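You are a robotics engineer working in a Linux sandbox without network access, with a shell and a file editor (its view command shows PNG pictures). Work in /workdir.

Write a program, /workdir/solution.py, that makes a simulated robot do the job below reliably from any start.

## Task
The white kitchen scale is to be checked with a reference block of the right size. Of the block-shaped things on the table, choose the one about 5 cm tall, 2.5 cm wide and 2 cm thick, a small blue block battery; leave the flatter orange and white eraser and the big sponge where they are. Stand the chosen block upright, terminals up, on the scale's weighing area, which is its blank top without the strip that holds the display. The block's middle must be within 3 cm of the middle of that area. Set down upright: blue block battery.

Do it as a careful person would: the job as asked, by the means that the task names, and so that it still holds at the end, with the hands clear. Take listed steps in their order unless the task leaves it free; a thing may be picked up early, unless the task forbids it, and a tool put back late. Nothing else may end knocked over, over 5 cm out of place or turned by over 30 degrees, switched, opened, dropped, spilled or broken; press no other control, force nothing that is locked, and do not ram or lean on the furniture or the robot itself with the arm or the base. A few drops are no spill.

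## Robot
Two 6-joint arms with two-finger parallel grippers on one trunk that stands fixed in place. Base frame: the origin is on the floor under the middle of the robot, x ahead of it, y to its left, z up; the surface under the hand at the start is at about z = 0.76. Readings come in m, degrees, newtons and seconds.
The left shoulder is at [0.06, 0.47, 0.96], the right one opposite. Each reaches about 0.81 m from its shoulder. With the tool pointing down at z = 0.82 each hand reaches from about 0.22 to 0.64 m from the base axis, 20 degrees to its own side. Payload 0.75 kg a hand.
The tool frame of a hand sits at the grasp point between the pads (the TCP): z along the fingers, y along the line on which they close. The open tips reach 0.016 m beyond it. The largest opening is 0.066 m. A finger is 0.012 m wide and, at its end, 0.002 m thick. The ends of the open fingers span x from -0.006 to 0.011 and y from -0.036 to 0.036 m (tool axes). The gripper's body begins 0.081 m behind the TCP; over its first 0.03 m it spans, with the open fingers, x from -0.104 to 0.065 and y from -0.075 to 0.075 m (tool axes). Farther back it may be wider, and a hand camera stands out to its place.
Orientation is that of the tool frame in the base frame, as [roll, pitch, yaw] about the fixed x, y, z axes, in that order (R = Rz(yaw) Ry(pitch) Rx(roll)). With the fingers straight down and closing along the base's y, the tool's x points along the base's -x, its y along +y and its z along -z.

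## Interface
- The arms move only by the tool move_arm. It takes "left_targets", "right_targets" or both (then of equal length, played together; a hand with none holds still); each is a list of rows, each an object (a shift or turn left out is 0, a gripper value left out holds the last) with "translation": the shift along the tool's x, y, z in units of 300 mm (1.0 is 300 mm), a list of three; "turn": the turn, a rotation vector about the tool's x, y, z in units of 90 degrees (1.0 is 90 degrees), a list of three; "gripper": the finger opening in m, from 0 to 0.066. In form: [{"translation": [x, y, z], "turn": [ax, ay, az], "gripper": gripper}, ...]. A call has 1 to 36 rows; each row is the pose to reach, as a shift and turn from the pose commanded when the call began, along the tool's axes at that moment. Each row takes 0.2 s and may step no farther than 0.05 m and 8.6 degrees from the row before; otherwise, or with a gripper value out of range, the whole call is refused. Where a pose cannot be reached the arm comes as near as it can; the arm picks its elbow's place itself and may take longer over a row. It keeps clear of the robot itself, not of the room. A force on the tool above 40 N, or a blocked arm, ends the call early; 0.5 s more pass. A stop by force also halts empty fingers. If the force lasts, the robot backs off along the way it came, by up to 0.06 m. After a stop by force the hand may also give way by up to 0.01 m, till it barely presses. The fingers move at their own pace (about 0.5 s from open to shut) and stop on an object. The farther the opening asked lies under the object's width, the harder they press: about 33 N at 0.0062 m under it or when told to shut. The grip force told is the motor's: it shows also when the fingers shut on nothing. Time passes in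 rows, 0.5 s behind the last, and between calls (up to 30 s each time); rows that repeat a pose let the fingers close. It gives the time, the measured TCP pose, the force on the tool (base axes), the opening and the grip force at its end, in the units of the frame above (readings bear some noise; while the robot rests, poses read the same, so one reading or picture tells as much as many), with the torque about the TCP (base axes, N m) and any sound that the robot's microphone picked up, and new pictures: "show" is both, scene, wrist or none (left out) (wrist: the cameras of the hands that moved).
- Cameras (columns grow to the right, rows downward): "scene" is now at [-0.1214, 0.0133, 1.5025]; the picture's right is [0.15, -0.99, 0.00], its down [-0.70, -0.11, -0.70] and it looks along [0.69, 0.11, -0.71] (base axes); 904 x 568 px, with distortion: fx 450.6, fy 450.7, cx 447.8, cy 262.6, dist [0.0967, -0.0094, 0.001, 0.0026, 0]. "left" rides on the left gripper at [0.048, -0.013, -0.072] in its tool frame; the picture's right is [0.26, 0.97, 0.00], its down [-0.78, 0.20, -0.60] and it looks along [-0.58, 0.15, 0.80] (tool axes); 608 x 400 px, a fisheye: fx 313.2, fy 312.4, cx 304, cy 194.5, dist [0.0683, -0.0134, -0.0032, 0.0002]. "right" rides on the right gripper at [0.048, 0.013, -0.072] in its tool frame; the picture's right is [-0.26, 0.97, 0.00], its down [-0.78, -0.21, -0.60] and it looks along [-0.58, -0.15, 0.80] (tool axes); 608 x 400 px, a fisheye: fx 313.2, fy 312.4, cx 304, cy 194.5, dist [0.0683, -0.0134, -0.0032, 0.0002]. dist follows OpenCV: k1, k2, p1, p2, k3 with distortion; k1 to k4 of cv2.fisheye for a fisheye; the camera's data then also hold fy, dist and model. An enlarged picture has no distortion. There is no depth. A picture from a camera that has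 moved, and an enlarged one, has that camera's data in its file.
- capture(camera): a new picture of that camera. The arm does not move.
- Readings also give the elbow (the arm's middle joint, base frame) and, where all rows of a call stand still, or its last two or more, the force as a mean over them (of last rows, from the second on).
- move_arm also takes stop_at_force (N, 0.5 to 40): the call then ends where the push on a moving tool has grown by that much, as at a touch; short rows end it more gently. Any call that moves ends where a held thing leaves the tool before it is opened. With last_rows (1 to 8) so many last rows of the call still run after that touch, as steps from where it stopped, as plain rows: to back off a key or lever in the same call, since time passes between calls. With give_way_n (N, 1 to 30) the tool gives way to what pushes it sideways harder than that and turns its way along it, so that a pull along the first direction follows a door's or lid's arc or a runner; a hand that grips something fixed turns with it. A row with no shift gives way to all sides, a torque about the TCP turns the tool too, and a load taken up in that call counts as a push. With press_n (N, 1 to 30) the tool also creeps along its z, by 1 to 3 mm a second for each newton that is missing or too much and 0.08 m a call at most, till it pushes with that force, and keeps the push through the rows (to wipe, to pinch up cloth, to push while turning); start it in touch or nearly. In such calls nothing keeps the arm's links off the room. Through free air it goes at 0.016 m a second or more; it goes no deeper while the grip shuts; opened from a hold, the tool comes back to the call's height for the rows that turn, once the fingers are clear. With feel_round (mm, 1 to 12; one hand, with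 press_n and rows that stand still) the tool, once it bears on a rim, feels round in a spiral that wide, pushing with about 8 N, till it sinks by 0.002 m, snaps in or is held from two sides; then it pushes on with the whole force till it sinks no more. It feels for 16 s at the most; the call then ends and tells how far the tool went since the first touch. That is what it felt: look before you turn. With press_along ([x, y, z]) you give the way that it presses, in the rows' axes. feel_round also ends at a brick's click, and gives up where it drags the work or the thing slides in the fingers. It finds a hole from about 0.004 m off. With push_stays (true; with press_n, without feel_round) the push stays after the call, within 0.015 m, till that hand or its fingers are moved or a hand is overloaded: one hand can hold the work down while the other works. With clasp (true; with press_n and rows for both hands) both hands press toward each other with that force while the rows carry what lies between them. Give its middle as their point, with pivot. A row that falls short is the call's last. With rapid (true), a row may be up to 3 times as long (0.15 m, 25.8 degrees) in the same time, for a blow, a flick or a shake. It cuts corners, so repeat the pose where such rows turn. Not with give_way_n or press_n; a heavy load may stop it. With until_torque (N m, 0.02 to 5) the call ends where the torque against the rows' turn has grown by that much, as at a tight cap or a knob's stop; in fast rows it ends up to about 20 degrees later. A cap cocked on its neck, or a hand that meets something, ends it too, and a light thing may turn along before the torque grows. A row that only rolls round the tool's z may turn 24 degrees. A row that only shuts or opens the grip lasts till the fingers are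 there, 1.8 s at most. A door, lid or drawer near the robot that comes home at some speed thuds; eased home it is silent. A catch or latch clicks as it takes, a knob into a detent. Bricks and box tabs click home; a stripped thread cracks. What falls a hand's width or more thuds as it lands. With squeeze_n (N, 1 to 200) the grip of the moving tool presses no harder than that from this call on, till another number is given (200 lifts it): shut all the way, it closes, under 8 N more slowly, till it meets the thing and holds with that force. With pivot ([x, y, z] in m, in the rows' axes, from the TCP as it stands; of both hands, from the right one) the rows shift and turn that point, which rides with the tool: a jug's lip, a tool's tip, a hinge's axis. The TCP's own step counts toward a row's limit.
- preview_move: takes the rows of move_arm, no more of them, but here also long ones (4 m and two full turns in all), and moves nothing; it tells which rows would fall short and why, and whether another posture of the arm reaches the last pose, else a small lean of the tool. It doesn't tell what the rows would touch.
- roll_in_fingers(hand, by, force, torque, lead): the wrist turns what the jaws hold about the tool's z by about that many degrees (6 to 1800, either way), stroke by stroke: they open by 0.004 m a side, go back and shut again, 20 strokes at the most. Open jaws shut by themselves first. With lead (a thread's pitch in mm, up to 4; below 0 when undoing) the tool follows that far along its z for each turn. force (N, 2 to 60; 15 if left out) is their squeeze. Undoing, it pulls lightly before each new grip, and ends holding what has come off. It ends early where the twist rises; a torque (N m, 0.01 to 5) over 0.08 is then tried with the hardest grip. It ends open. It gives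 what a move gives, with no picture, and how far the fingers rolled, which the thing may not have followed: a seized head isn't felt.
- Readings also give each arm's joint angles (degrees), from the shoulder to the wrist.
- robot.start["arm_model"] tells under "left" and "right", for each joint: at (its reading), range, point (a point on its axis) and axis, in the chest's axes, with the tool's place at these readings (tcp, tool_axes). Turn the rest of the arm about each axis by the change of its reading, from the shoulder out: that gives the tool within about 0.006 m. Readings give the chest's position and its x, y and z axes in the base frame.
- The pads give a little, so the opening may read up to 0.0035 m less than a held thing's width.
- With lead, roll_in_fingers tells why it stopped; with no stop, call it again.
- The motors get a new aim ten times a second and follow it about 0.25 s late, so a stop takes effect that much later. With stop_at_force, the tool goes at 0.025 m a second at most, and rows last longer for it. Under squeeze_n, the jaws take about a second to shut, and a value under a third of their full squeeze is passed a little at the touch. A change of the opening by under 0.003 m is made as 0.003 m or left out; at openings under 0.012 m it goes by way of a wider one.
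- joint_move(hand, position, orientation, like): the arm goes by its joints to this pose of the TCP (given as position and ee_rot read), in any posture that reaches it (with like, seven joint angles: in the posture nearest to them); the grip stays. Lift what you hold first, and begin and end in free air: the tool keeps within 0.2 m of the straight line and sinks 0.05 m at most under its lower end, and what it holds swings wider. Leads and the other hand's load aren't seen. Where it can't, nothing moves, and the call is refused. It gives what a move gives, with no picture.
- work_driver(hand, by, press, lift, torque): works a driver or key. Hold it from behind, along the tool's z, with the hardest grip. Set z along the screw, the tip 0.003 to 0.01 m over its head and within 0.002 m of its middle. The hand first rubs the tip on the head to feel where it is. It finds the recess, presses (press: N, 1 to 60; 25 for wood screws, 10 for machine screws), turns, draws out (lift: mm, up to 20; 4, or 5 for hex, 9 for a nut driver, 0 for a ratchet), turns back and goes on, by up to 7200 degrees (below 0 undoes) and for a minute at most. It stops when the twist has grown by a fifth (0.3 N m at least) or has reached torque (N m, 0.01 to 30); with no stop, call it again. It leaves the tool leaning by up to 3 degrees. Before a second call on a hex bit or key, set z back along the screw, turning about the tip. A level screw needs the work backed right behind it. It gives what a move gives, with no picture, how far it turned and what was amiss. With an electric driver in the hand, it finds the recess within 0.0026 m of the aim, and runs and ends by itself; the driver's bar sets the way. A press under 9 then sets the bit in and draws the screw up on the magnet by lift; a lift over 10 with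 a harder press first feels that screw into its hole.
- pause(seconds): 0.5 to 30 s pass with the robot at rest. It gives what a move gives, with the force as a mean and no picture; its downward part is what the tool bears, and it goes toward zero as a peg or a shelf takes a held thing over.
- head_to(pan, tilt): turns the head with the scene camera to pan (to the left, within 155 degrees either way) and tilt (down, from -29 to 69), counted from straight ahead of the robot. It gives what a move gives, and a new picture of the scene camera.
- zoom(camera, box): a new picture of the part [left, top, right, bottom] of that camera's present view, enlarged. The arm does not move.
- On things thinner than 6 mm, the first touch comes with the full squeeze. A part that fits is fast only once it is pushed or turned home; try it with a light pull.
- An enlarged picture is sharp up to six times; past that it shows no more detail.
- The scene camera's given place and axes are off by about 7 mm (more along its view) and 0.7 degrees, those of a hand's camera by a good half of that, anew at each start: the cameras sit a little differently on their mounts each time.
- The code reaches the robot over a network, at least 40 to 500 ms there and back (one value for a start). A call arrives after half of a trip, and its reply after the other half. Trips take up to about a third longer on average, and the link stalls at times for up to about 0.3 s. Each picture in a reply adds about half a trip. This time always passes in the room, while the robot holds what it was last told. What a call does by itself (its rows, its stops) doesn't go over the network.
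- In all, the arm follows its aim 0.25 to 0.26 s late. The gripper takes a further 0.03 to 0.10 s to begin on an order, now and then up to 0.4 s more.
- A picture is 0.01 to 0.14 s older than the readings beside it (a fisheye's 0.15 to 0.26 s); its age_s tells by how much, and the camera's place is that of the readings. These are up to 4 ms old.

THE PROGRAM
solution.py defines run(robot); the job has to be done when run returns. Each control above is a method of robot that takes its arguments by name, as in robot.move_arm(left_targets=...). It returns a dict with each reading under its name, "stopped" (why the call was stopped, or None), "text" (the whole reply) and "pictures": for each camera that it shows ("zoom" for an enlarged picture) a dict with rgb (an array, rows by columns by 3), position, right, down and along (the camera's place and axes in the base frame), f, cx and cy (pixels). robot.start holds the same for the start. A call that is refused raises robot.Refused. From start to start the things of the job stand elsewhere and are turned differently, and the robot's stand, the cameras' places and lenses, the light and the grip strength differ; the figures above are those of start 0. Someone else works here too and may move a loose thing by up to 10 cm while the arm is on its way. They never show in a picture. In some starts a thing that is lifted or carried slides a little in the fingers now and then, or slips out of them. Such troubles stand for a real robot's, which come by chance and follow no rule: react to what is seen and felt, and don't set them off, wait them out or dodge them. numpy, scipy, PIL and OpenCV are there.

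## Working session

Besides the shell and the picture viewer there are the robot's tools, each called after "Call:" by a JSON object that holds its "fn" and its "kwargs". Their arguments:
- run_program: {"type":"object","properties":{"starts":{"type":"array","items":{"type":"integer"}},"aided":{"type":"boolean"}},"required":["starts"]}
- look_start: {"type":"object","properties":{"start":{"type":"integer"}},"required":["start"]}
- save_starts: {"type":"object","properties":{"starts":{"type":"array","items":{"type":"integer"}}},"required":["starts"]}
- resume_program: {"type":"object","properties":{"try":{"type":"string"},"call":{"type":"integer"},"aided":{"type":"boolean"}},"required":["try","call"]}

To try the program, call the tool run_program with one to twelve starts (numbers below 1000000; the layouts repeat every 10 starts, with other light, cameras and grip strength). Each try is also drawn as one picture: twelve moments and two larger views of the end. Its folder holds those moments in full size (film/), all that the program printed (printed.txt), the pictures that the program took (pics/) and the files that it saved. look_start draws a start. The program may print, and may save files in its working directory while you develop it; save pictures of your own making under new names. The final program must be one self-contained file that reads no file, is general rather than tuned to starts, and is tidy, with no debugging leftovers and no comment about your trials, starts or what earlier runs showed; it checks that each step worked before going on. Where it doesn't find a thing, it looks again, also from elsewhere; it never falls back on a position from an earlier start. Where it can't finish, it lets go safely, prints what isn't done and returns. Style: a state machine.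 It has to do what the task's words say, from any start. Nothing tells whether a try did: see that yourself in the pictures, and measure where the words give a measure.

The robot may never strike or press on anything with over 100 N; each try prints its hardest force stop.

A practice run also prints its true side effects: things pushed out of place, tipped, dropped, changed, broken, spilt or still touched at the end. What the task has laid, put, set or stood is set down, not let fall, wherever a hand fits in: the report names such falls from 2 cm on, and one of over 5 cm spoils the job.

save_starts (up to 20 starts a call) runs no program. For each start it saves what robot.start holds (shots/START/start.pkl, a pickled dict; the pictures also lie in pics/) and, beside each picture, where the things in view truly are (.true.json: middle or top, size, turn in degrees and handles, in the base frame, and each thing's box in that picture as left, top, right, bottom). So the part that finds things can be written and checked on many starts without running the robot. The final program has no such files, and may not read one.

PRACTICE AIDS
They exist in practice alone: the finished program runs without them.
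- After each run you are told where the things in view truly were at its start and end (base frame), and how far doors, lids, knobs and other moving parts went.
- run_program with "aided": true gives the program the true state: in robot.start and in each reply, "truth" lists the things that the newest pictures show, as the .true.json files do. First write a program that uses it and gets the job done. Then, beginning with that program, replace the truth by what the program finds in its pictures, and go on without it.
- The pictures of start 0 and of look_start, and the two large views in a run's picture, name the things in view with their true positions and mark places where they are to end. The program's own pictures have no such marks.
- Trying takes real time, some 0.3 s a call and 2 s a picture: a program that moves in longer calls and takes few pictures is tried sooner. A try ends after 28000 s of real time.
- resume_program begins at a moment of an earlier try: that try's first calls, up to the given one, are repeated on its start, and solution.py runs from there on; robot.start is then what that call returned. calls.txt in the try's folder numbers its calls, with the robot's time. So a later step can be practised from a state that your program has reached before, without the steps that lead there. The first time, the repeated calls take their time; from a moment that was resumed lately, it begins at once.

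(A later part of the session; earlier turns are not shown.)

```bash
cd /workdir && wc -l dev/src/*.py && cat dev/src/a_base.py dev/src/b_vision.py
```

```text
   89 dev/src/a_base.py
  145 dev/src/b_vision.py
  184 dev/src/c_find.py
  254 dev/src/d_arm.py
  193 dev/src/e_plan.py
  339 dev/src/f_job.py
   81 dev/src/z_dev.py
 1285 total
"""Stands the blue block battery upright, terminals up, on the middle of the kitchen scale's weighing area."""
from dataclasses import dataclass
from itertools import product

import cv2
import numpy as np
from numpy.linalg import norm
from scipy.spatial.transform import Rotation

UP = np.array([0.0, 0.0, 1.0])
TABLE_Z = 0.76
BATTERY_SIZE = np.array([0.0261, 0.017, 0.0453])  # the body; its z points to the terminals
SCALE_SIZE = np.array([0.22, 0.17, 0.018])  # its x points away from the display
SCALE_PLATE = 0.005  # thickness of the white top plate
PAN_OFFSET = 0.018  # from the middle of the scale to the middle of the weighing area


# ---------------------------------------------------------------- geometry

def turn_about(axis, angle):
    """Rotation matrices about the x, y or z axis (0, 1, 2), for one angle or an array of them."""
    angle = np.asarray(angle, float)
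    i, j = (axis + 1) % 3, (axis + 2) % 3
    matrix = np.zeros(angle.shape + (3, 3))
    matrix[..., axis, axis] = 1
    matrix[..., i, i] = matrix[..., j, j] = np.cos(angle)
    matrix[..., j, i] = np.sin(angle)
    matrix[..., i, j] = -np.sin(angle)
    return matrix


def unit(vectors):
    return vectors / np.maximum(norm(vectors, axis=-1, keepdims=True), 1e-12)


def ramp(values, zero, one):
    return np.clip((values - zero) / (one - zero), 0, 1)


def as_matrix(rotation_vector):
    return Rotation.from_rotvec(rotation_vector).as_matrix()


def as_vector(matrix):
    return Rotation.from_matrix(matrix).as_rotvec()


@dataclass(frozen=True)
class Pose:
    """A position and an orientation, or arrays of them."""
    at: np.ndarray
    axes: np.ndarray

    def __matmul__(self, other):
        return Pose(self.at + (self.axes @ other.at[..., None])[..., 0], self.axes @ other.axes)

    def __getitem__(self, index):
        return Pose(self.at[index], self.axes[index])

    @staticmethod
    def stack(poses):
        return Pose(np.array([pose.at for pose in poses]), np.array([pose.axes for pose in poses]))

    def inverse(self):
        back = np.swapaxes(self.axes, -1, -2)
        return Pose(-(back @ self.at[..., None])[..., 0], back)

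    def place(self, points):
        """Points given in this frame, in the outer one."""
        return self.at[..., None, :] + points @ np.swapaxes(self.axes, -1, -2)

    def shifted(self, shift):
        return Pose(self.at + shift, self.axes)

    def backed(self, distance):
        """Moved back along its own z."""
        return self.shifted(-distance * self.axes[..., 2])

    def moved(self, step):
        """Moved by a step of six numbers: a shift and a rotation vector, both in the outer axes."""
        return Pose(self.at + step[..., :3], as_matrix(step[..., 3:]) @ self.axes)

    def step_to(self, other):
        return np.r_[other.at - self.at, as_vector(other.axes @ self.axes.T)]


def spread(shift, turn, axes=np.eye(3)):
    """How far a pose may be off, along (m) and about (degrees) the given axes, as a matrix on steps."""
    return np.kron(np.eye(2), axes) * np.r_[np.broadcast_to(shift, 3), np.radians(np.broadcast_to(turn, 3))]


# ---------------------------------------------------------------- vision

class View:
    """A picture with its camera, and maps of how battery-blue and how white each pixel is."""

    def __init__(self, picture, correction=None):
        self.picture = picture
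        self.camera = Pose(np.array(picture["position"], float),
                           np.array([picture["right"], picture["down"], picture["along"]], float).T)
        if correction is not None:
            self.camera = correction @ self.camera
        self.colour = smooth = cv2.GaussianBlur(picture["rgb"].astype(np.float32), (0, 0), 0.9)
        red, green, blue = np.log(smooth + 16).transpose(2, 0, 1)
        self.light = green
        self.cool = blue - red
        table = (self.cool > 0.4) & (self.cool < 1.2) & (smooth[..., 1] > 70)

        def beyond_table(values, usual):
            return values - (np.median(values[table]) if table.mean() > 0.02 else usual)

        matt = beyond_table(blue - green - 0.1 * (green - red), 0.28)
        glossy = beyond_table(blue - green - 0.5 * (green - red), 0.12)
        self.tone = np.where(self.cool > 0.25, np.maximum(matt, glossy), np.minimum(matt, -0.1))
        self.blue = ramp(self.tone, -0.03, 0.17) * ramp(smooth[..., 2], 25, 50)
        self.white = ramp(np.abs(self.cool), 0.5, 0.2) * ramp(smooth[..., 1], 50, 100)
        self.dark = ramp(smooth.max(axis=2), 70, 45)

    def project(self, points):
        picture = self.picture
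        x, y, z = np.moveaxis((points - self.camera.at) @ self.camera.axes, -1, 0)
        x, y = x / np.maximum(z, 1e-4), y / np.maximum(z, 1e-4)
        k = picture.get("dist")
        if picture.get("model") == "fisheye":
            radius = np.maximum(np.hypot(x, y), 1e-9)
            angle = np.arctan(radius)
            gain = angle * np.polyval([*k[::-1], 1], angle ** 2) / radius
            x, y = x * gain, y * gain
        elif k is not None:
            square = np.minimum(x * x + y * y, 3.0)
            gain = np.polyval([k[4], k[1], k[0], 1], square)
            x, y = (x * gain + 2 * k[2] * x * y + k[3] * (square + 2 * x * x),
                    y * gain + 2 * k[3] * x * y + k[2] * (square + 2 * y * y))
        return np.stack([picture["cx"] + picture["f"] * x, picture["cy"] + picture.get("fy", picture["f"]) * y], -1)

    def sample(self, image, points):
        """The map's values where the points are seen; NaN outside the picture."""
        pixels = self.project(points).astype(np.float32)
        values = cv2.remap(image, pixels.reshape(-1, pixels.shape[-2], 2), None, cv2.INTER_LINEAR,
                           borderMode=cv2.BORDER_CONSTANT, borderValue=np.nan)
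        return values.reshape(pixels.shape[:-1] + image.shape[2:])


@dataclass(frozen=True)
class Fit:
    pose: Pose
    seen: float  # share of the outline that lies in the picture
    matched: float  # share of that on which the picture has an edge
    information: np.ndarray


class Block:
    """A box with rounded edges whose outline is fitted to a map on which it stands out."""

    def __init__(self, size, rounding, corner, spacing):
        points, tangents, faces = [], [], []
        for axis, sign_a, sign_b in product(range(3), (-1, 1), (-1, 1)):
            along, a, b = np.roll(np.eye(3), -axis, axis=0) * [[1], [sign_a], [sign_b]]
            reach = size[axis] / 2 - corner
            for t in np.linspace(-reach, reach, int(max(0, 2 * reach / spacing + 1))):
                points.append(t * along + (a + b) * (size / 2 - rounding[axis]))
                tangents.append(along)
                faces.append((a, b))
        self.points, self.tangents, self.faces = np.array(points), np.array(tangents), np.array(faces)
        self.rounding = self.tangents @ np.array(rounding)[:, None]

    def outline(self, pose, view):
        """Points on the edges, their outward directions in the picture, and weights that are zero off the outline."""
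        rays = unit(self.points - pose.inverse().place(view.camera.at[None]))
        facing = (self.faces * rays[..., None, :]).sum(-1) < 0
        across = np.cross(self.tangents, rays)
        weights = norm(across, axis=-1) * (facing[..., 0] != facing[..., 1])
        outward = unit(across) * np.sign((across * self.faces.sum(1)).sum(-1, keepdims=True))
        return pose.place(self.points + self.rounding * outward), outward @ np.swapaxes(pose.axes, -1, -2), weights

    def contrast(self, poses, view, image, width):
        """For each pose, how much more the map shows just inside the outline than just outside it."""
        points, outward, weights = self.outline(poses, view)
        step = sum(view.sample(image, points - part * outward) - view.sample(image, points + part * outward)
                   for part in (width / 3, width))
        return (np.nan_to_num(step) * weights).sum(-1) / weights.sum(-1) / 2

    def edges(self, pose, view, image, reach):
        """Looks across the outline, as far as reach, for the place where the map falls."""
        points, outward, weights = self.outline(pose, view)
        on = weights > 0
        points, outward, weights = points[on], outward[on], weights[on]
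        pixel = norm(pose.at - view.camera.at) / view.picture["f"]
        pace = max(0.7 * pixel, reach / 14)
        half = int(np.ceil(reach / pace)) + 3
        offsets = pace * np.arange(-half, half + 1)
        probes = points[:, None] + offsets[:, None] * outward[:, None]
        profile, colour = view.sample(image, probes), view.sample(view.colour, probes)
        seen = ~np.isnan(profile[:, half - 3:half + 4]).any(axis=1)
        fall = sum(share * (profile[:, 3 - k:2 * half - 2 - k] - profile[:, 3 + k:2 * half - 2 + k])
                   for k, share in ((1, 0.4), (2, 0.35), (3, 0.25)))
        fall, offsets = np.maximum(np.nan_to_num(fall), 0), offsets[3:-3]
        best = np.argmax(fall * (1 - 0.4 * (offsets / offsets[-1]) ** 2), axis=1)
        change = np.nan_to_num(norm(colour[:, 4:-2] - colour[:, 2:-4], axis=-1))
        peak = change ** 4 * (np.abs(np.arange(len(offsets)) - best[:, None]) <= 3) + 1e-12
        strength = ramp(fall[np.arange(len(best)), best], 0.12, 0.35) * seen
        return points, outward, peak @ offsets / peak.sum(1), strength, weights, seen

    def refine(self, pose, prior, freedom, view, image, reach):
        """Draws the outline onto the edges, with the pose held near the prior one by the given spread."""
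        noise = 0.0002 + 0.6 * norm(pose.at - view.camera.at) / view.picture["f"]
        stiffness = np.linalg.inv(freedom @ freedom.T)
        for share in (1, 1, 0.6, 0.4, 0.3, 0.3):
            points, outward, offsets, strength, weights, seen = self.edges(pose, view, image, max(reach * share, 4 * noise))
            slope = np.c_[outward, np.cross(points - pose.at, outward)]
            step = np.zeros(6)
            for tolerance in np.maximum(reach * share * np.array([0.6, 0.3, 0.15]), 1.5 * noise):
                agreement = 1 / (1 + ((offsets - slope @ step) / tolerance) ** 2) ** 2
                weighted = slope.T * (strength * weights * agreement) / (2 * noise) ** 2
                information = weighted @ slope
                step = np.linalg.solve(information + stiffness, weighted @ offsets + stiffness @ pose.step_to(prior))
            pose = pose.moved(step)
        close = np.abs(offsets - slope @ step) < 2.5 * noise
        return Fit(pose, weights @ seen / weights.sum(), weights @ (strength * close) / max(weights @ seen, 1e-9), information)

    def search(self, prior, freedom, view, image, width):
        """The best fit near the prior pose: tries poses all over the spread, narrows down, then refines."""
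        draws = np.random.default_rng(0).normal(size=(900, 6))
        kept = np.zeros((1, 6))
        for scatter, probe in ((1.1, 2 * width), (0.35, width), (0.15, width / 2)):
            tried = np.r_[kept, kept[np.arange(len(draws)) % len(kept)] + scatter * draws]
            score = self.contrast(prior.moved(tried @ freedom.T), view, image, probe) - 0.004 * (tried ** 2).sum(1)
            kept = tried[np.argsort(-score)[:12]]
        fits = [self.refine(prior.moved(freedom @ start), prior, freedom, view, image, 1.5 * width) for start in kept[:3]]
        return max(fits, key=lambda fit: fit.matched * fit.seen)


BATTERY = Block(BATTERY_SIZE, rounding=(0.001, 0.001, 0.0026), corner=0.0025, spacing=0.0025)
PLATE = Block(np.r_[SCALE_SIZE[:2], SCALE_PLATE], rounding=(0.001, 0.001, 0.0), corner=0.022, spacing=0.008)
```

```bash
cd /workdir && cat dev/src/c_find.py
```

```text
FLIPS = [np.eye(3)] + [turn_about(axis, np.pi) for axis in range(3)]
RESTS = [np.eye(3), turn_about(0, -np.pi / 2), turn_about(1, np.pi / 2)]  # standing, lying flat, lying on edge


class TableGrid:
    """Square cells over the part of the table that the arms can reach."""
    CELL = 0.002
    CORNER = np.array([0.16, -0.56])
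    SHAPE = (320, 560)

    @classmethod
    def points(cls, height):
        cells = np.moveaxis(np.indices(cls.SHAPE), 0, -1)
        return np.dstack([cls.CORNER + cls.CELL * cells, np.full(cls.SHAPE, TABLE_Z + height)])

    @classmethod
    def read(cls, image, points):
        cells = np.clip(np.rint((points[..., :2] - cls.CORNER) / cls.CELL).astype(int), 0, np.array(cls.SHAPE) - 1)
        return image[cells[..., 0], cells[..., 1]]

    @classmethod
    def disc(cls, radius):
        return cv2.getStructuringElement(cv2.MORPH_ELLIPSE, (2 * round(radius / cls.CELL) + 1,) * 2)


def slid_to_height(pose, view, z):
    """The pose moved along its line of sight to the given height."""
    ray = pose.at - view.camera.at
    return pose.shifted(ray * (z - pose.at[2]) / ray[2])


def levelled(pose):
    return Pose(pose.at, turn_about(2, np.arctan2(pose.axes[1, 0], pose.axes[0, 0])))


def is_blank(view, scale):
    """Whether what can be seen of the weighing area has one colour all over."""
    points = scale.place(np.array(list(product(np.linspace(-0.05, 0.08, 24), np.linspace(-0.07, 0.07, 24), [0]))))
    colour = np.log(view.sample(view.colour, points)[view.sample(view.dark, points) < 0.1] + 16)
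    hue = colour - colour.mean(-1, keepdims=True)
    return len(hue) > 100 and np.mean(norm(hue - np.median(hue, axis=0), axis=-1) < 0.045) > 0.72


def find_scale(view, known=None):
    """The pose of the scale's top plate, or None. A known pose is kept unless one near it suits the picture better."""
    points = TableGrid.points(SCALE_SIZE[2])[::2, ::2] - UP * SCALE_PLATE / 2
    white = np.nan_to_num(view.sample((view.white - 0.5) * (1 - view.dark), points))
    cells = np.moveaxis(np.mgrid[-40:41, -40:41], 0, -1) * 2 * TableGrid.CELL
    turns = turn_about(2, np.radians(np.arange(0, 180, 6))) @ (np.eye(3) if known is None else known.axes)
    scores = []
    for axes in turns:
        beyond = (np.abs(cells @ axes[:2, :2]) - SCALE_SIZE[:2] / 2).max(-1)
        inside, ring = beyond < 0, (beyond > 0) & (beyond < 0.014)
        scores.append(cv2.filter2D(white, -1, inside / inside.sum() - ring / ring.sum(), borderType=cv2.BORDER_CONSTANT))
    scores = np.array(scores)
    if known is not None:
        distance = norm(points - known.at, axis=-1)
        scores[:, distance > 0.13] = 0
        if scores.max() < scores[0, distance < 0.009].max(initial=0) + 0.05:
            return known
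    turn, row, column = np.unravel_index(scores.argmax(), scores.shape)
    rough = Pose(points[row, column], turns[turn])
    fit = PLATE.search(rough, spread((0.008, 0.008, 0.006), (0.4, 0.4, 3)), view, view.white, 0.004)
    scale = levelled(slid_to_height(fit.pose, view, rough.at[2]))
    ends = [scale, Pose(scale.at, scale.axes @ FLIPS[3])]
    if known is None:
        strip = np.array([[x, y, SCALE_PLATE / 2] for x in np.linspace(-0.093, -0.079, 5)
                          for y in np.r_[np.linspace(-0.026, 0.026, 12), np.linspace(-0.061, -0.049, 5)]])
        scale = min(ends, key=lambda end: np.percentile(view.sample(view.light, end.place(strip)), 60))
    else:
        scale = max(ends, key=lambda end: end.axes[:, 0] @ known.axes[:, 0])
    return scale if fit.matched * fit.seen > (0.6 if known is None else 0.3) and is_blank(view, scale) else None


def pan_middle(scale):
    return scale.at + PAN_OFFSET * scale.axes[:, 0] + UP * SCALE_PLATE / 2


class Relief:
    """How high the things on the table stand, apart from the battery."""
    LOW, TALL = 0.012, 0.033

    def __init__(self, view, scale):
        def footprint(mask, height, least):
            foot, top = (view.sample(mask.astype(np.float32), TableGrid.points(z)) > 0.5 for z in (0, height))
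            return cv2.morphologyEx((foot & top).astype(np.uint8), cv2.MORPH_OPEN, TableGrid.disc(least / 2))

        coloured = (view.tone < -0.55) | (view.cool < -0.55)
        _, labels, stats, _ = cv2.connectedComponentsWithStats(footprint(view.tone < -0.09, self.LOW, 0.012))
        small = (stats[labels, cv2.CC_STAT_AREA] * TableGrid.CELL ** 2 < 0.006) & (labels > 0)
        tall = cv2.morphologyEx(footprint(coloured, self.TALL, 0.012), cv2.MORPH_CLOSE, TableGrid.disc(0.02))
        tall = cv2.morphologyEx(tall, cv2.MORPH_OPEN, TableGrid.disc(0.012))
        self.others = np.max([0.002 * (labels > 0), self.LOW * (small | footprint(coloured, self.LOW, 0.012)),
                              self.TALL * tall], axis=0)
        self.put_scale(scale)

    def put_scale(self, scale):
        inside = (np.abs(scale.inverse().place(TableGrid.points(0))[..., :2]) < SCALE_SIZE[:2] / 2).all(-1)
        self.heights = np.maximum(self.others, SCALE_SIZE[2] * inside).astype(np.float32)
        self.near = cv2.dilate(self.heights, TableGrid.disc(0.004))
        self.wide = np.mean([cv2.dilate(self.heights, TableGrid.disc(r)) for r in (0.008, 0.012, 0.018)], axis=0)

    @staticmethod
    def room(points, heights):
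        """How far the points are above the things under them."""
        return points[..., 2] - TABLE_Z - TableGrid.read(heights, points)

    def support(self, point):
        """The height of the surface on which a small thing at this place rests."""
        height = float(TableGrid.read(self.heights, point))
        return 0.0 if np.isclose(height, self.LOW) else height


def rest_height(axes):
    """How high the battery's middle is over its lowest point."""
    return np.abs(axes[..., 2, :]) @ BATTERY_SIZE / 2


def mismatch(poses, view, spot):
    """For each pose, the area in which the picture round the spot differs from a battery with terminals and label."""
    sight = unit(spot - view.camera.at)
    across = unit(np.cross(sight, view.camera.axes[:, 1]))
    pace = 0.0008
    cells = np.moveaxis(np.mgrid[-46:47, -46:47], 0, -1) * pace
    points = spot + cells @ np.array([across, np.cross(sight, across)])
    tone = view.sample(view.tone, points).ravel()
    light = np.clip(100 * (np.nan_to_num(view.sample(view.light, points)) - 3.1), 0, 255).astype(np.uint8)
    speck = ramp(cv2.absdiff(light, cv2.medianBlur(light, 11)).ravel().astype(float), 6, 30)
    blue, pale = ramp(tone, 0.02, 0.11), ramp(tone, -0.01, -0.1)
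    half = BATTERY_SIZE / 2
    areas = []
    for pose in poses:
        eye = pose.inverse().place(view.camera.at[None])[0]
        rays = (points.reshape(-1, 3) - view.camera.at) @ pose.axes + 1e-9
        crossings = np.array([(-half - eye) / rays, (half - eye) / rays])
        enter, leave = crossings.min(0).max(-1), crossings.max(0).min(-1)
        body = enter < leave
        x, y, z = (eye + enter[:, None] * rays).T
        label = body & (y < 1e-6 - half[1])
        cost = np.where(body, 0.5 * (1 - blue) + 0.5 * pale, blue)
        cost = np.where(label & (np.abs(x) < 0.009) & (z > -0.016) & (z < 0.004), 0.25 - 0.5 * pale, cost)
        cost = np.where(label & (np.abs(x) < 0.0112) & (z > 0.0115) & (z < 0.0175), blue + 0.3 * (1 - pale), cost)
        for (middle, inner, outer), rise in product(((-0.00635, 0, 0.0028), (0.00635, 0.0026, 0.004)), (1, 2, 3)):
            depth = (half[2] + 0.001 * rise - eye[2]) / rays[:, 2]
            radius = norm(eye[:2] + depth[:, None] * rays[:, :2] - [middle, 0], axis=1)
            metal = (radius < outer) & (~body | (depth < enter))
            cost = np.where(metal, 0.3 - 1.5 * speck, cost)
            if rise == 3 and eye[2] > half[2]:
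                cost = np.where(metal & (radius > inner), 0.3 + 0.5 * blue - 1.5 * np.maximum(speck, pale * body), cost)
        areas.append(np.nansum(cost) * pace ** 2)
    return np.array(areas)


def blue_spots(view, count):
    """Places where the picture has a blue patch of about the battery's size, the best first."""
    points = TableGrid.points(0.02)
    blue = np.nan_to_num(view.sample(ramp(view.tone, 0.03, 0.13) * (1 - view.dark), points))
    blue = cv2.morphologyEx(cv2.morphologyEx(blue, cv2.MORPH_OPEN, TableGrid.disc(0.002)), cv2.MORPH_CLOSE, TableGrid.disc(0.008))
    score = cv2.GaussianBlur(blue, (0, 0), 0.011 / TableGrid.CELL) - cv2.GaussianBlur(blue, (0, 0), 0.03 / TableGrid.CELL)
    peaks = (score == cv2.dilate(score, TableGrid.disc(0.02))) & (score > 0.08)
    return points[peaks][np.argsort(-score[peaks])[:count]]


def fit_battery(view, spot, relief):
    """The battery's pose, if it is what the picture shows at the spot, in whichever way it rests; else None."""
    freedom = spread((0.012, 0.012, 0.004), (0.7, 0.7, 20))
    shifts = np.array(list(product(np.linspace(-0.016, 0.016, 9), np.linspace(-0.009, 0.009, 7), [0])))
    fits = []
    for rest, floor in product(RESTS, (0.0, SCALE_SIZE[2], Relief.TALL)):
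        middle = slid_to_height(Pose(spot, rest), view, TABLE_Z + floor + rest_height(rest)).at
        around = middle + 0.008 * np.r_[np.eye(3), -np.eye(3)]
        if min(abs(relief.support(point) - floor) for point in around) > 0.004:
            continue
        for yaw in np.radians(np.arange(0, 180, 18)):
            tried = Pose(middle + shifts, turn_about(2, np.full(len(shifts), yaw)) @ rest)
            prior = tried[BATTERY.contrast(tried, view, view.blue, 0.005).argmax()]
            fits.append((BATTERY.refine(prior, prior, freedom, view, view.blue, 0.004), middle[2]))
    fits = sorted((entry for entry in fits if entry[0].matched * entry[0].seen > 0.4), key=lambda entry: -entry[0].matched)[:10]
    if not fits:
        return None
    poses = [(Pose(fit.pose.at, fit.pose.axes @ flip), z) for (fit, z), flip in product(fits, FLIPS)]
    areas = mismatch([pose for pose, _ in poses], view, spot)
    pose, z = poses[areas.argmin()]
    return slid_to_height(pose, view, z) if areas.min() < 0.0006 else None
```

```bash
cd /workdir && cat dev/src/d_arm.py dev/src/e_plan.py
```

```text
# ---------------------------------------------------------------- arms

class Link:
    """The robot, with its latest readings."""

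    def __init__(self, robot):
        self.robot = robot
        self.readings = robot.start

    def call(self, control, **arguments):
        reply = getattr(self.robot, control)(**arguments)
        if "left_position" in reply:
            self.readings = reply
        return reply


class Setback(Exception):
    """A step did not work out."""


class Arm:
    """One arm. Its six angles are waist, shoulder, elbow, forearm roll, wrist pitch and tool roll.

    The readings are off by small angles in each joint, which are learnt from sightings of the hand camera.
    Poses are true ones, as far as known; angles are as the motors read them.
    """
    JOINTS = [0, 1, 3, 4, 5, 6]
    # Command minus reading while a joint falls or rises, and how far that may vary; the shoulder's is per metre of reach.
    USUAL_LAG = np.radians([[-0.1, -5.2, -0.87, -0.2, -0.3, -0.2], [0.1, -0.7, 0.0, 0.2, 0.3, 0.1]])
    LAG_RANGE = np.radians([0.3, 1.6, 0.5, 0.4, 0.4, 0.4])
    # How far the six joint offsets and the shift of the whole arm may be off at first, and change between postures.
    FIRST_DOUBT = np.r_[np.radians([1.2, 1, 1, 3, 2.5, 3]), 0.008, 0.008, 0.002]
    DRIFT = np.r_[np.radians([0.2, 0.3, 0.3, 0.7, 0.5, 0.7]), 0.001, 0.001, 0.001]

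    def __init__(self, link, side):
        self.link, self.side = link, side
        start = link.robot.start
        model = start["arm_model"][side]
        points = np.array([*model["point"], model["tcp"]]) + start["chest position"]
        self.shoulder = points[1]
        self.upper, self.fore, self.hand = (norm(points[b] - points[a]) for a, b in ((1, 3), (3, 5), (5, 7)))
        mirror = np.sign(model["axis"][0][2])
        self.sign = np.array([mirror, 1, 1, mirror, 1, mirror])
        lean, slope = (np.arccos(unit(points[b] - points[a])[2]) for a, b in ((1, 3), (3, 5)))
        self.zero = np.r_[0, np.radians(model["at"])[[1, 3]] - [lean, slope - lean], 0, 0, 0]
        self.limits = np.sort((np.radians(model["range"])[self.JOINTS].T - self.zero) * self.sign, axis=0)
        self.error = np.zeros(9)
        self.covariance = np.diag(self.FIRST_DOUBT ** 2)
        self.calibrated = False
        self.lag = self.USUAL_LAG.copy()
        self.aim = None  # the pose last commanded
        self.aim_known = False
        self.home = Pose(self.shoulder + [0.26, 0.05 * mirror, 0.07], turn_about(2, 0.2 * mirror) @ FLIPS[2])
        self.parked = False

    # Kinematics

    def forward(self, angles):
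        waist, shoulder, elbow, roll, pitch, twist = np.moveaxis(angles, -1, 0)
        upper = turn_about(2, waist) @ turn_about(1, shoulder)
        fore = upper @ turn_about(1, elbow)
        tool = fore @ turn_about(2, roll) @ turn_about(1, pitch) @ turn_about(2, twist)
        return Pose(self.shoulder + self.upper * upper[..., 2] + self.fore * fore[..., 2] + self.hand * tool[..., 2], tool)

    def reach_for(self, point, tip):
        """Waist, shoulder and elbow angles that bring a tip, given from the elbow in the forearm's axes, to the point."""
        x, y, z = np.moveaxis(point - self.shoulder, -1, 0)
        radius = np.sqrt(np.maximum(x * x + y * y - tip[..., 1] ** 2, 1e-6))
        length = np.hypot(tip[..., 0], tip[..., 2])
        bend = np.arccos(np.clip((radius ** 2 + z * z - self.upper ** 2 - length ** 2) / (2 * self.upper * length), -1, 1))
        shoulder = np.arctan2(radius, z) - np.arctan2(length * np.sin(bend), self.upper + length * np.cos(bend))
        return np.stack([np.arctan2(y, x) - np.arctan2(tip[..., 1], radius), shoulder,
                         bend - np.arctan2(tip[..., 0], tip[..., 2])], -1)

    def posture(self, pose):
        """The angles that give the pose, with the wrist pitched downward."""
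        arm = self.reach_for(pose.at - self.error[6:] - self.hand * pose.axes[..., 2], self.fore * UP)
        m = np.swapaxes(turn_about(2, arm[..., 0]) @ turn_about(1, arm[..., 1] + arm[..., 2]), -1, -2) @ pose.axes
        wrist = np.stack([np.arctan2(m[..., 1, 2], m[..., 0, 2]), np.arccos(np.clip(m[..., 2, 2], -1, 1)),
                          np.arctan2(m[..., 2, 1], -m[..., 2, 0])], -1)
        return np.concatenate([arm, wrist], -1) - self.error[:6]

    def pose_at(self, angles, error=None):
        error = self.error if error is None else error
        return self.forward(angles + error[:6]).shifted(error[6:])

    def leeway(self, angles):
        """For each joint, the angle left to its nearer limit; the elbow must also stay a little bent."""
        left = np.minimum(angles - self.limits[0], self.limits[1] - angles)
        left[..., 2] = np.minimum(left[..., 2], angles[..., 2] + self.error[2] - np.radians(6))
        return left

    # Readings

    @property
    def angles(self):
        return (np.radians(self.link.readings[self.side + "_joint angles"])[self.JOINTS] - self.zero) * self.sign

    @property
    def read_pose(self):
        readings = self.link.readings
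        return Pose(np.array(readings[self.side + "_position"]),
                    Rotation.from_euler("xyz", readings[self.side + "_ee_rot"], degrees=True).as_matrix())

    @property
    def correction(self):
        return self.pose_at(self.angles) @ self.forward(self.angles).inverse()

    @property
    def pose(self):
        return self.correction @ self.read_pose

    @property
    def gap(self):
        return self.link.readings[self.side + "_finger_gap"]

    def look(self):
        return View(self.link.call("capture", camera=self.side)["pictures"][self.side], self.correction)

    # Calibration

    def sensitivity(self, seen):
        """How a pose seen by the hand camera changes with each of the arm's errors."""
        relative = self.pose_at(self.angles).inverse() @ seen
        return np.array([seen.step_to(self.pose_at(self.angles, self.error + nudge) @ relative)
                         for nudge in 1e-5 * np.eye(9)]).T / 1e-5

    def doubt(self, seen, own):
        """The spread of a pose in the hand camera's picture, given the spread of the thing's own pose."""
        slope = self.sensitivity(seen)
        return np.linalg.cholesky(slope @ self.covariance @ slope.T + own @ own.T)

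    def learn(self, fit, known, own):
        """Corrects the arm's errors by a sighting of a thing whose pose is known to within its own spread."""
        noise = own @ own.T + np.linalg.inv(fit.information + np.eye(6))
        slope = self.sensitivity(fit.pose)
        gain = self.covariance @ slope.T @ np.linalg.inv(slope @ self.covariance @ slope.T + noise)
        self.error = self.error + gain @ fit.pose.step_to(known)
        self.covariance = self.covariance - gain @ slope @ self.covariance + np.diag(self.DRIFT ** 2)

    # Motion

    def park(self):
        """Goes by the joints to the side of the table, out of the scene camera's view."""
        if not self.parked:
            like = np.insert(np.degrees(self.posture(self.home) * self.sign + self.zero), 2, 0)
            reply = self.link.call("joint_move", hand=self.side, position=self.home.at.tolist(), like=like.tolist(),
                                   orientation=Rotation.from_matrix(self.home.axes).as_euler("xyz", degrees=True).tolist())
            self.parked = self.aim_known = not reply["stopped"]
            self.aim = self.home if self.parked else self.sagged_from()

    def lag_scale(self, angles):
        reach = self.upper * np.sin(angles[1]) + self.fore * np.sin(angles[1] + angles[2])
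        return np.array([1, max(reach, 0.2), 1, 1, 1, 1])

    def sagged_from(self):
        """The command that goes with the readings once the arm has sagged to rest."""
        return self.forward(self.angles + self.lag[1] * self.lag_scale(self.angles) * [0, 1, 0, 0, 0, 0])

    def commanded(self):
        return self.posture(self.aim.shifted(self.error[6:])) + self.error[:6]

    def line(self, start, goal, pace=0.012):
        """Angles along the straight way from one pose to another."""
        step = start.step_to(goal)
        count = int(max(norm(step[:3]) / pace, norm(step[3:]) / np.radians(4))) + 1
        return self.posture(start.moved(np.linspace(0, 1, count + 1)[1:, None] * step))

    def sweep(self, start, goal, pace):
        """Angles along a turn of all joints together, easing in and out, with the tool's height changing in step."""
        ends = self.pose_at(np.array([start, goal])).at
        count = int(max(norm(ends[1] - ends[0]) / pace, np.abs(goal - start).max() / np.radians(5))) + 2
        even = np.linspace(0, 1, count + 1)
        shares = even - 0.1 * np.sin(2 * np.pi * even)
        path = start + shares[:, None] * (goal - start) + self.error[:6]
        points = self.forward(path).at
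        points[:, 2] = points[0, 2] + shares * (points[-1, 2] - points[0, 2])
        hand = (turn_about(2, path[:, 3]) @ turn_about(1, path[:, 4]))[..., 2]
        path[:, :3] = self.reach_for(points, self.fore * UP + self.hand * hand)
        return path[1:] - self.error[:6]

    def follow(self, path, opening=None, free=True):
        """Drives along the angles, leading each joint by its lag. In free air the lags are updated from the outcome."""
        last = self.angles
        if self.leeway(path).min() < -np.radians(1) or np.abs(np.diff(np.r_[[last], path], axis=0)).max() > np.radians(40):
            raise Setback("the way is out of the arm's reach")
        self.parked = False
        lead = self.commanded() - last
        travelled = np.zeros(6)
        poses = [self.aim]
        for angles in path:
            change = np.where(np.abs(angles - last) > np.radians(0.08), angles - last, 0)
            lead = np.where(change == 0, lead, np.where(change > 0, self.lag[1], self.lag[0]) * self.lag_scale(angles))
            travelled = np.where(change * travelled < 0, change, travelled + change)
            last = last + change
            command = np.clip(last + lead, *self.limits)
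            origin = poses[-1]
            step = origin.step_to(self.forward(command))
            count = int(max(norm(step[:3]) / 0.045, norm(step[3:]) / np.radians(8))) + 1
            poses += [origin.moved(share * step) for share in np.linspace(0, 1, count + 1)[1:]]
        self.send(poses[1:] + poses[-1:], opening, preview=len(path) > 1)
        if not self.aim_known:
            self.aim, self.aim_known = self.forward(self.angles + lead), True
        elif free:
            seen = (command - self.angles) / self.lag_scale(command)
            moved = np.array([travelled < -np.radians(0.3), travelled > np.radians(0.3)])
            self.lag = np.clip(self.lag + moved * (seen - self.lag) * [0.3, 0.5, 0.4, 0.3, 0.3, 0.3],
                               self.USUAL_LAG - self.LAG_RANGE, self.USUAL_LAG + self.LAG_RANGE)

    def send(self, poses, opening=None, preview=False):
        grip = {} if opening is None else {"gripper": float(opening)}
        for first in range(0, len(poses), 36):
            part = poses[first:first + 36]
            rows = {self.side + "_targets": [
                {"translation": (row.at / 0.3).tolist(), "turn": (as_vector(row.axes) / (np.pi / 2)).tolist(), **grip}
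                for row in (self.aim.inverse() @ pose for pose in part)]}
            if preview:
                verdict = self.link.call("preview_move", **rows)["text"]
                if "fall short" in verdict:
                    raise Setback(verdict)
            reply = self.link.call("move_arm", **rows)
            if reply["stopped"] or "out of reach" in reply["text"]:
                self.aim, self.aim_known = self.sagged_from(), False
                raise Setback(reply["stopped"] or f"the {self.side} hand fell short of its aim")
            self.aim = part[-1]

    def glide(self, goal, opening=None, free=True):
        self.follow(self.line(self.pose, goal), opening, free)

    def touch_down(self, tool):
        """Lowers the hand through the pose until it meets a surface.

        Only the shoulder turns, so that the friction stays the same and a hand that stops following has touched.
        """
        lever = np.array([0, 1 / norm((tool.at - self.shoulder)[:2]), 0, 0, 0, 0])
        self.glide(self.pose_at(self.posture(tool) - 0.014 * lever))
        command = self.commanded()
        slack = (self.angles + self.lag[1] * self.lag_scale(self.angles) - command)[1] / lever[1]
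        command += max(slack - 0.004, 0) * lever
        pressed = -0.012
        while pressed < 0.007:
            before = self.pose.at[2]
            if before < tool.at[2] - 0.03:
                raise Setback("no surface was met")
            command += 0.003 * lever
            self.send([self.forward(command)])
            sunk = before - self.pose.at[2]
            pressed = 0 if sunk > 0.0018 else pressed + 0.003 - max(sunk, 0)
        self.send([self.forward(command - 0.01 * lever)])

    def set_fingers(self, opening):
        self.send([self.aim] * 2, opening)


# ---------------------------------------------------------------- planning

FULL_OPENING = 0.066
STANDOFF = 0.07  # how far behind a grasp the hand stops for its first look
CLEARANCE = 0.02  # how far over other things the battery is carried
HOVER = 0.024  # how far over its place the battery is brought
BATTERY_CORNERS = np.array(list(product((-0.5, 0.5), repeat=3))) * BATTERY_SIZE


def hand_outline():
    """Points on the hand in the tool's axes, how each moves with the opening, and the room that each should have."""
    fingers = [(x, side * y, z, side, 0.002 if z > 0 else 0.004)
               for z, half, outer in ((0.016, 0.007, 0.003), (0.0, 0.011, 0.009), (-0.02, 0.018, 0.018),
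                                      (-0.04, 0.025, 0.027), (-0.06, 0.03, 0.027))
               for x, y, side in product((-half, half), (0, outer), (-1, 1))]
    rail = product((-0.037, 0.03), np.linspace(-0.075, 0.075, 7), (-0.072, -0.1))
    camera = [(x, y, z) for (x, z), y in product(((0.053, -0.072), (0.065, -0.083), (0.065, -0.11)), (-0.034, 0, 0.034))]
    mount = [(x, y, z) for (x, z), y in product(((-0.07, -0.085), (-0.104, -0.1), (-0.115, -0.12)), (-0.028, 0, 0.028))]
    table = np.array(fingers + [(*point, 0, 0.008) for point in (*rail, *camera, *mount)])
    return table[:, :3], table[:, 3:4] * [0, 0.5, 0], table[:, 4]


HAND_POINTS, HAND_SPREAD, HAND_MARGINS = hand_outline()


def hand_points(opening):
    return HAND_POINTS + np.asarray(opening)[..., None, None] * HAND_SPREAD


def grasp_table():
    """Ways to hold the battery, as poses of the tool in its axes, with a cost that favours deep grips on wide faces."""
    grasps, costs = [], []
    for closing, way, angle, depth in product(range(3), (1, -1), np.radians(np.arange(0, 360, 7.5)), (0, 0.005, 0.01, 0.014)):
        y, a, b = np.roll(np.eye(3), -closing, axis=0)
        z = np.cos(angle) * a + np.sin(angle) * b
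        for along in (0.0,) if closing == 2 else (0.003, 0.01):
            grasps.append(Pose(along * UP - depth * z, np.column_stack([np.cross(way * y, z), way * y, z])))
            costs.append((0.2, 0.0, 1.5)[closing] + 50 * depth + 20 * along)
    return Pose.stack(grasps), np.array(costs)


GRASPS, GRASP_COSTS = grasp_table()


def grip_width(grasp):
    return np.abs(grasp.axes[..., 1]) @ (BATTERY_SIZE + 0.003 * UP)


def crowding(tools, opening, relief):
    """The cost of the hand's nearness to the table and the things on it, at the poses and on the way in."""
    touch = near = 0
    for distance in (0, 0.02, 0.04):
        points = tools.backed(distance).place(hand_points(opening))
        touch = np.maximum(touch, (HAND_MARGINS - relief.room(points, relief.near)).max(-1))
        near = np.maximum(near, (2 * HAND_MARGINS - relief.room(points, relief.wide)).max(-1))
    through_table = tools.place(hand_points(opening))[..., 2].min(-1) < TABLE_Z + 0.0005
    return np.where(through_table, np.inf, 3 * ramp(touch, 0, 0.004) + 300 * touch + 60 * near)


def widest_opening(tool, width, relief):
    """The widest opening at which the fingers come no nearer to other things than they must."""
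    openings = np.minimum(width + np.array([0.036, 0.028, 0.02, 0.014]), FULL_OPENING)
    return float(openings[np.argmin(crowding(tool, openings, relief) + [0, 0.1, 0.3, 1.0])])


def route(arm, start, goal, points, relief, margin, pace):
    """Angles that lead up, and angles that lead across and down to the goal, just high enough to keep the points clear.

    None if the way is out of reach.
    """
    def raised(angles):
        pose = arm.pose_at(angles)
        return np.r_[[angles], arm.line(pose, pose.shifted(UP * max(height - pose.at[2], 0)), min(pace, 0.02))]

    height = arm.pose_at(np.array([start, goal])).at[:, 2].min()
    for _ in range(6):
        up, down = raised(start), raised(goal)[::-1]
        across = arm.sweep(up[-1], down[0], pace)
        lack = margin - relief.room(arm.pose_at(np.r_[up[-1:], across]).place(points), relief.wide).min()
        if lack < 0.001:
            path = np.r_[up, across, down[1:]]
            smooth = np.abs(np.diff(path, axis=0)).max() < np.radians(30)
            within = (arm.leeway(path) > np.minimum(arm.leeway(start), 0) - 0.005).all()
            return (up[1:], path[len(up):]) if smooth and within else None
        height += lack
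    return None


class Planner:
    """Chooses arm, grasp and the place to set down: the weighing area, or a stop from which that can be reached."""
    EASY = 4.0  # a direct transfer up to this cost is taken without looking for stops
    STOP = 1.0  # the cost of setting down on the way
    HOPELESS = 40.0

    def __init__(self, arms, relief, scale, battery):
        self.arms, self.relief, self.scale, self.battery = arms, relief, scale, battery
        self.stops = None

    def efforts(self, arm, places, grasps):
        """For each place and grasp, the cost of the hand's being there, and the arm's best angles for it."""
        tools = places[:, None] @ grasps[None]
        costs, angles = np.full(tools.at.shape[:2], np.inf), np.zeros(tools.at.shape[:2] + (6,))
        index = np.nonzero((tools.axes[..., 2, 2] < -0.45) & (np.abs(tools.axes[..., 2, 1]) < 0.5))
        tools = tools[index]
        postures = arm.posture(Pose.stack([tools.shifted(-0.015 * UP), tools.shifted(0.04 * UP), tools.backed(STANDOFF)]))
        leeway = np.degrees(arm.leeway(postures)).min(0)
        pitch, roll = np.degrees(postures[..., 4]).min(0), np.degrees(np.ptp(postures[..., 3], axis=0))
        wrist_x = tools.backed(arm.hand).at[:, 0]
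        cost = ((ramp(leeway / [5, 3, 38, 25, 12, 25], 1, 0) ** 2).sum(-1) + 2 * ramp(pitch, 24, 10) + roll / 60
                + 0.1 * np.abs(postures[0, :, 3]) + ramp(tools.axes[:, 2, 2], -0.72, -0.45) + 2 * ramp(wrist_x, 0.21, 0.16))
        able = (leeway.min(-1) > 0) & (pitch > 10) & (roll < 45) & (wrist_x > 0.16)
        cost[able] += crowding(tools[able], np.minimum(grip_width(grasps)[index[1][able]] + 0.02, FULL_OPENING), self.relief)
        costs[index], angles[index] = np.where(able, cost, np.inf), postures[0]
        return costs, angles

    @staticmethod
    def resting(spots, rests, turns):
        return Pose.stack([Pose(spot + UP * rest_height(rest), turn_about(2, yaw) @ rest)
                           for spot, rest, yaw in product(spots, rests, np.linspace(0, 2 * np.pi, turns, endpoint=False))])

    def free_spots(self):
        """A few clear, level places on the table, the nearest to the battery first."""
        clear = cv2.distanceTransform((self.relief.heights == 0).astype(np.uint8), cv2.DIST_L2, 5) * TableGrid.CELL
        points = TableGrid.points(0)
        cost = norm(points - self.battery.at, axis=-1) - 3 * np.minimum(clear, 0.07)
        cost[(clear < 0.04) | (np.abs(points[..., 0] - 0.44) > 0.1) | (np.abs(points[..., 1]) > 0.36)] = np.inf
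        spots = []
        while len(spots) < 4 and np.isfinite(cost).any():
            spots.append(points.reshape(-1, 3)[cost.argmin()])
            cost[norm(points - spots[-1], axis=-1) < 0.09] = np.inf
        return spots

    def goals(self, with_stops):
        """Places to set the battery down at, and for each the cost of the work that would be left."""
        finals = self.resting([pan_middle(self.scale)], RESTS[:1], 36)
        if not with_stops:
            return finals, np.zeros(36)
        if self.stops is None:
            rests = [RESTS[0], RESTS[1], RESTS[1] @ FLIPS[3], RESTS[2], RESTS[2] @ FLIPS[3]]
            rests = [rest for rest in rests if abs(rest[2, 0]) < 0.5 or rest[2] @ self.battery.axes[2] > 0.7]
            places = self.resting(self.free_spots() + [pan_middle(self.scale)], rests, 12)
            left = np.full(len(places.at), self.HOPELESS / 2)
            for arm in self.arms:
                ending = GRASP_COSTS + self.efforts(arm, finals, GRASPS)[0].min(0)
                useful = np.isfinite(ending)
                left = np.minimum(left, (self.efforts(arm, places, GRASPS[useful])[0] + ending[useful]).min(1, initial=np.inf))
            self.stops = places, left + self.STOP + 2 * norm(places.at - self.battery.at, axis=-1)
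        places, left = self.stops
        return Pose(np.r_[finals.at, places.at], np.r_[finals.axes, places.axes]), np.r_[np.zeros(36), left]

    def carries(self, arm, grasps, starts, with_stops):
        places, left = self.goals(with_stops)
        costs, ends = self.efforts(arm, places, grasps)
        return costs + left[:, None] + 0.15 * np.abs(ends - starts)[..., 3:].sum(-1), places

    def carry_route(self, arm, grasp, start, place):
        points = np.r_[hand_points(grip_width(grasp)), grasp.inverse().place(BATTERY_CORNERS)]
        return route(arm, start, arm.posture((place @ grasp).shifted(HOVER * UP)), points, self.relief, CLEARANCE, 0.02)

    def pick(self, failures, begun=None):
        """The arm and the grasp, or None. Hand poses that failed before cost more, and an arm and grasp begun with less."""
        def likeness(grasps, tool):
            return ramp(((self.battery @ grasps).axes * tool.axes).sum((1, 2)), 2.75, 2.95)

        for with_stops in (False, True):
            options = []
            for arm in self.arms:
                (here,), (starts,) = self.efforts(arm, self.battery[None], GRASPS)
                able = np.flatnonzero(np.isfinite(here))
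                grasps, starts = GRASPS[able], starts[able]
                costs, places = self.carries(arm, grasps, starts, with_stops)
                total = here[able] + GRASP_COSTS[able] + costs.min(0) + 0.2 * (not arm.calibrated)
                total += sum(1.5 * likeness(grasps, tool) for tool in failures)
                if begun is not None and begun[0] is arm:
                    total -= 0.7 * likeness(grasps, self.battery @ begun[1])
                options += [(total[k], arm, grasps[k], starts[k], places[costs[:, k].argmin()]) for k in np.argsort(total)[:30]]
            for cost, arm, grasp, start, place in sorted(options, key=lambda option: option[0]):
                if cost < (self.HOPELESS if with_stops else self.EASY) and self.carry_route(arm, grasp, start, place):
                    return arm, grasp
        return None

    def place(self, arm, grasp):
        """Where to set down the battery that the arm holds, and the route to just above there; or None."""
        for with_stops in (False, True):
            costs, places = self.carries(arm, grasp[None], arm.angles, with_stops)
            for k in np.argsort(costs[:, 0])[:20]:
                if costs[k, 0] < (self.HOPELESS if with_stops else self.EASY):
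                    legs = self.carry_route(arm, grasp, arm.angles, places[k])
                    if legs:
                        return places[k], legs
        return None
```

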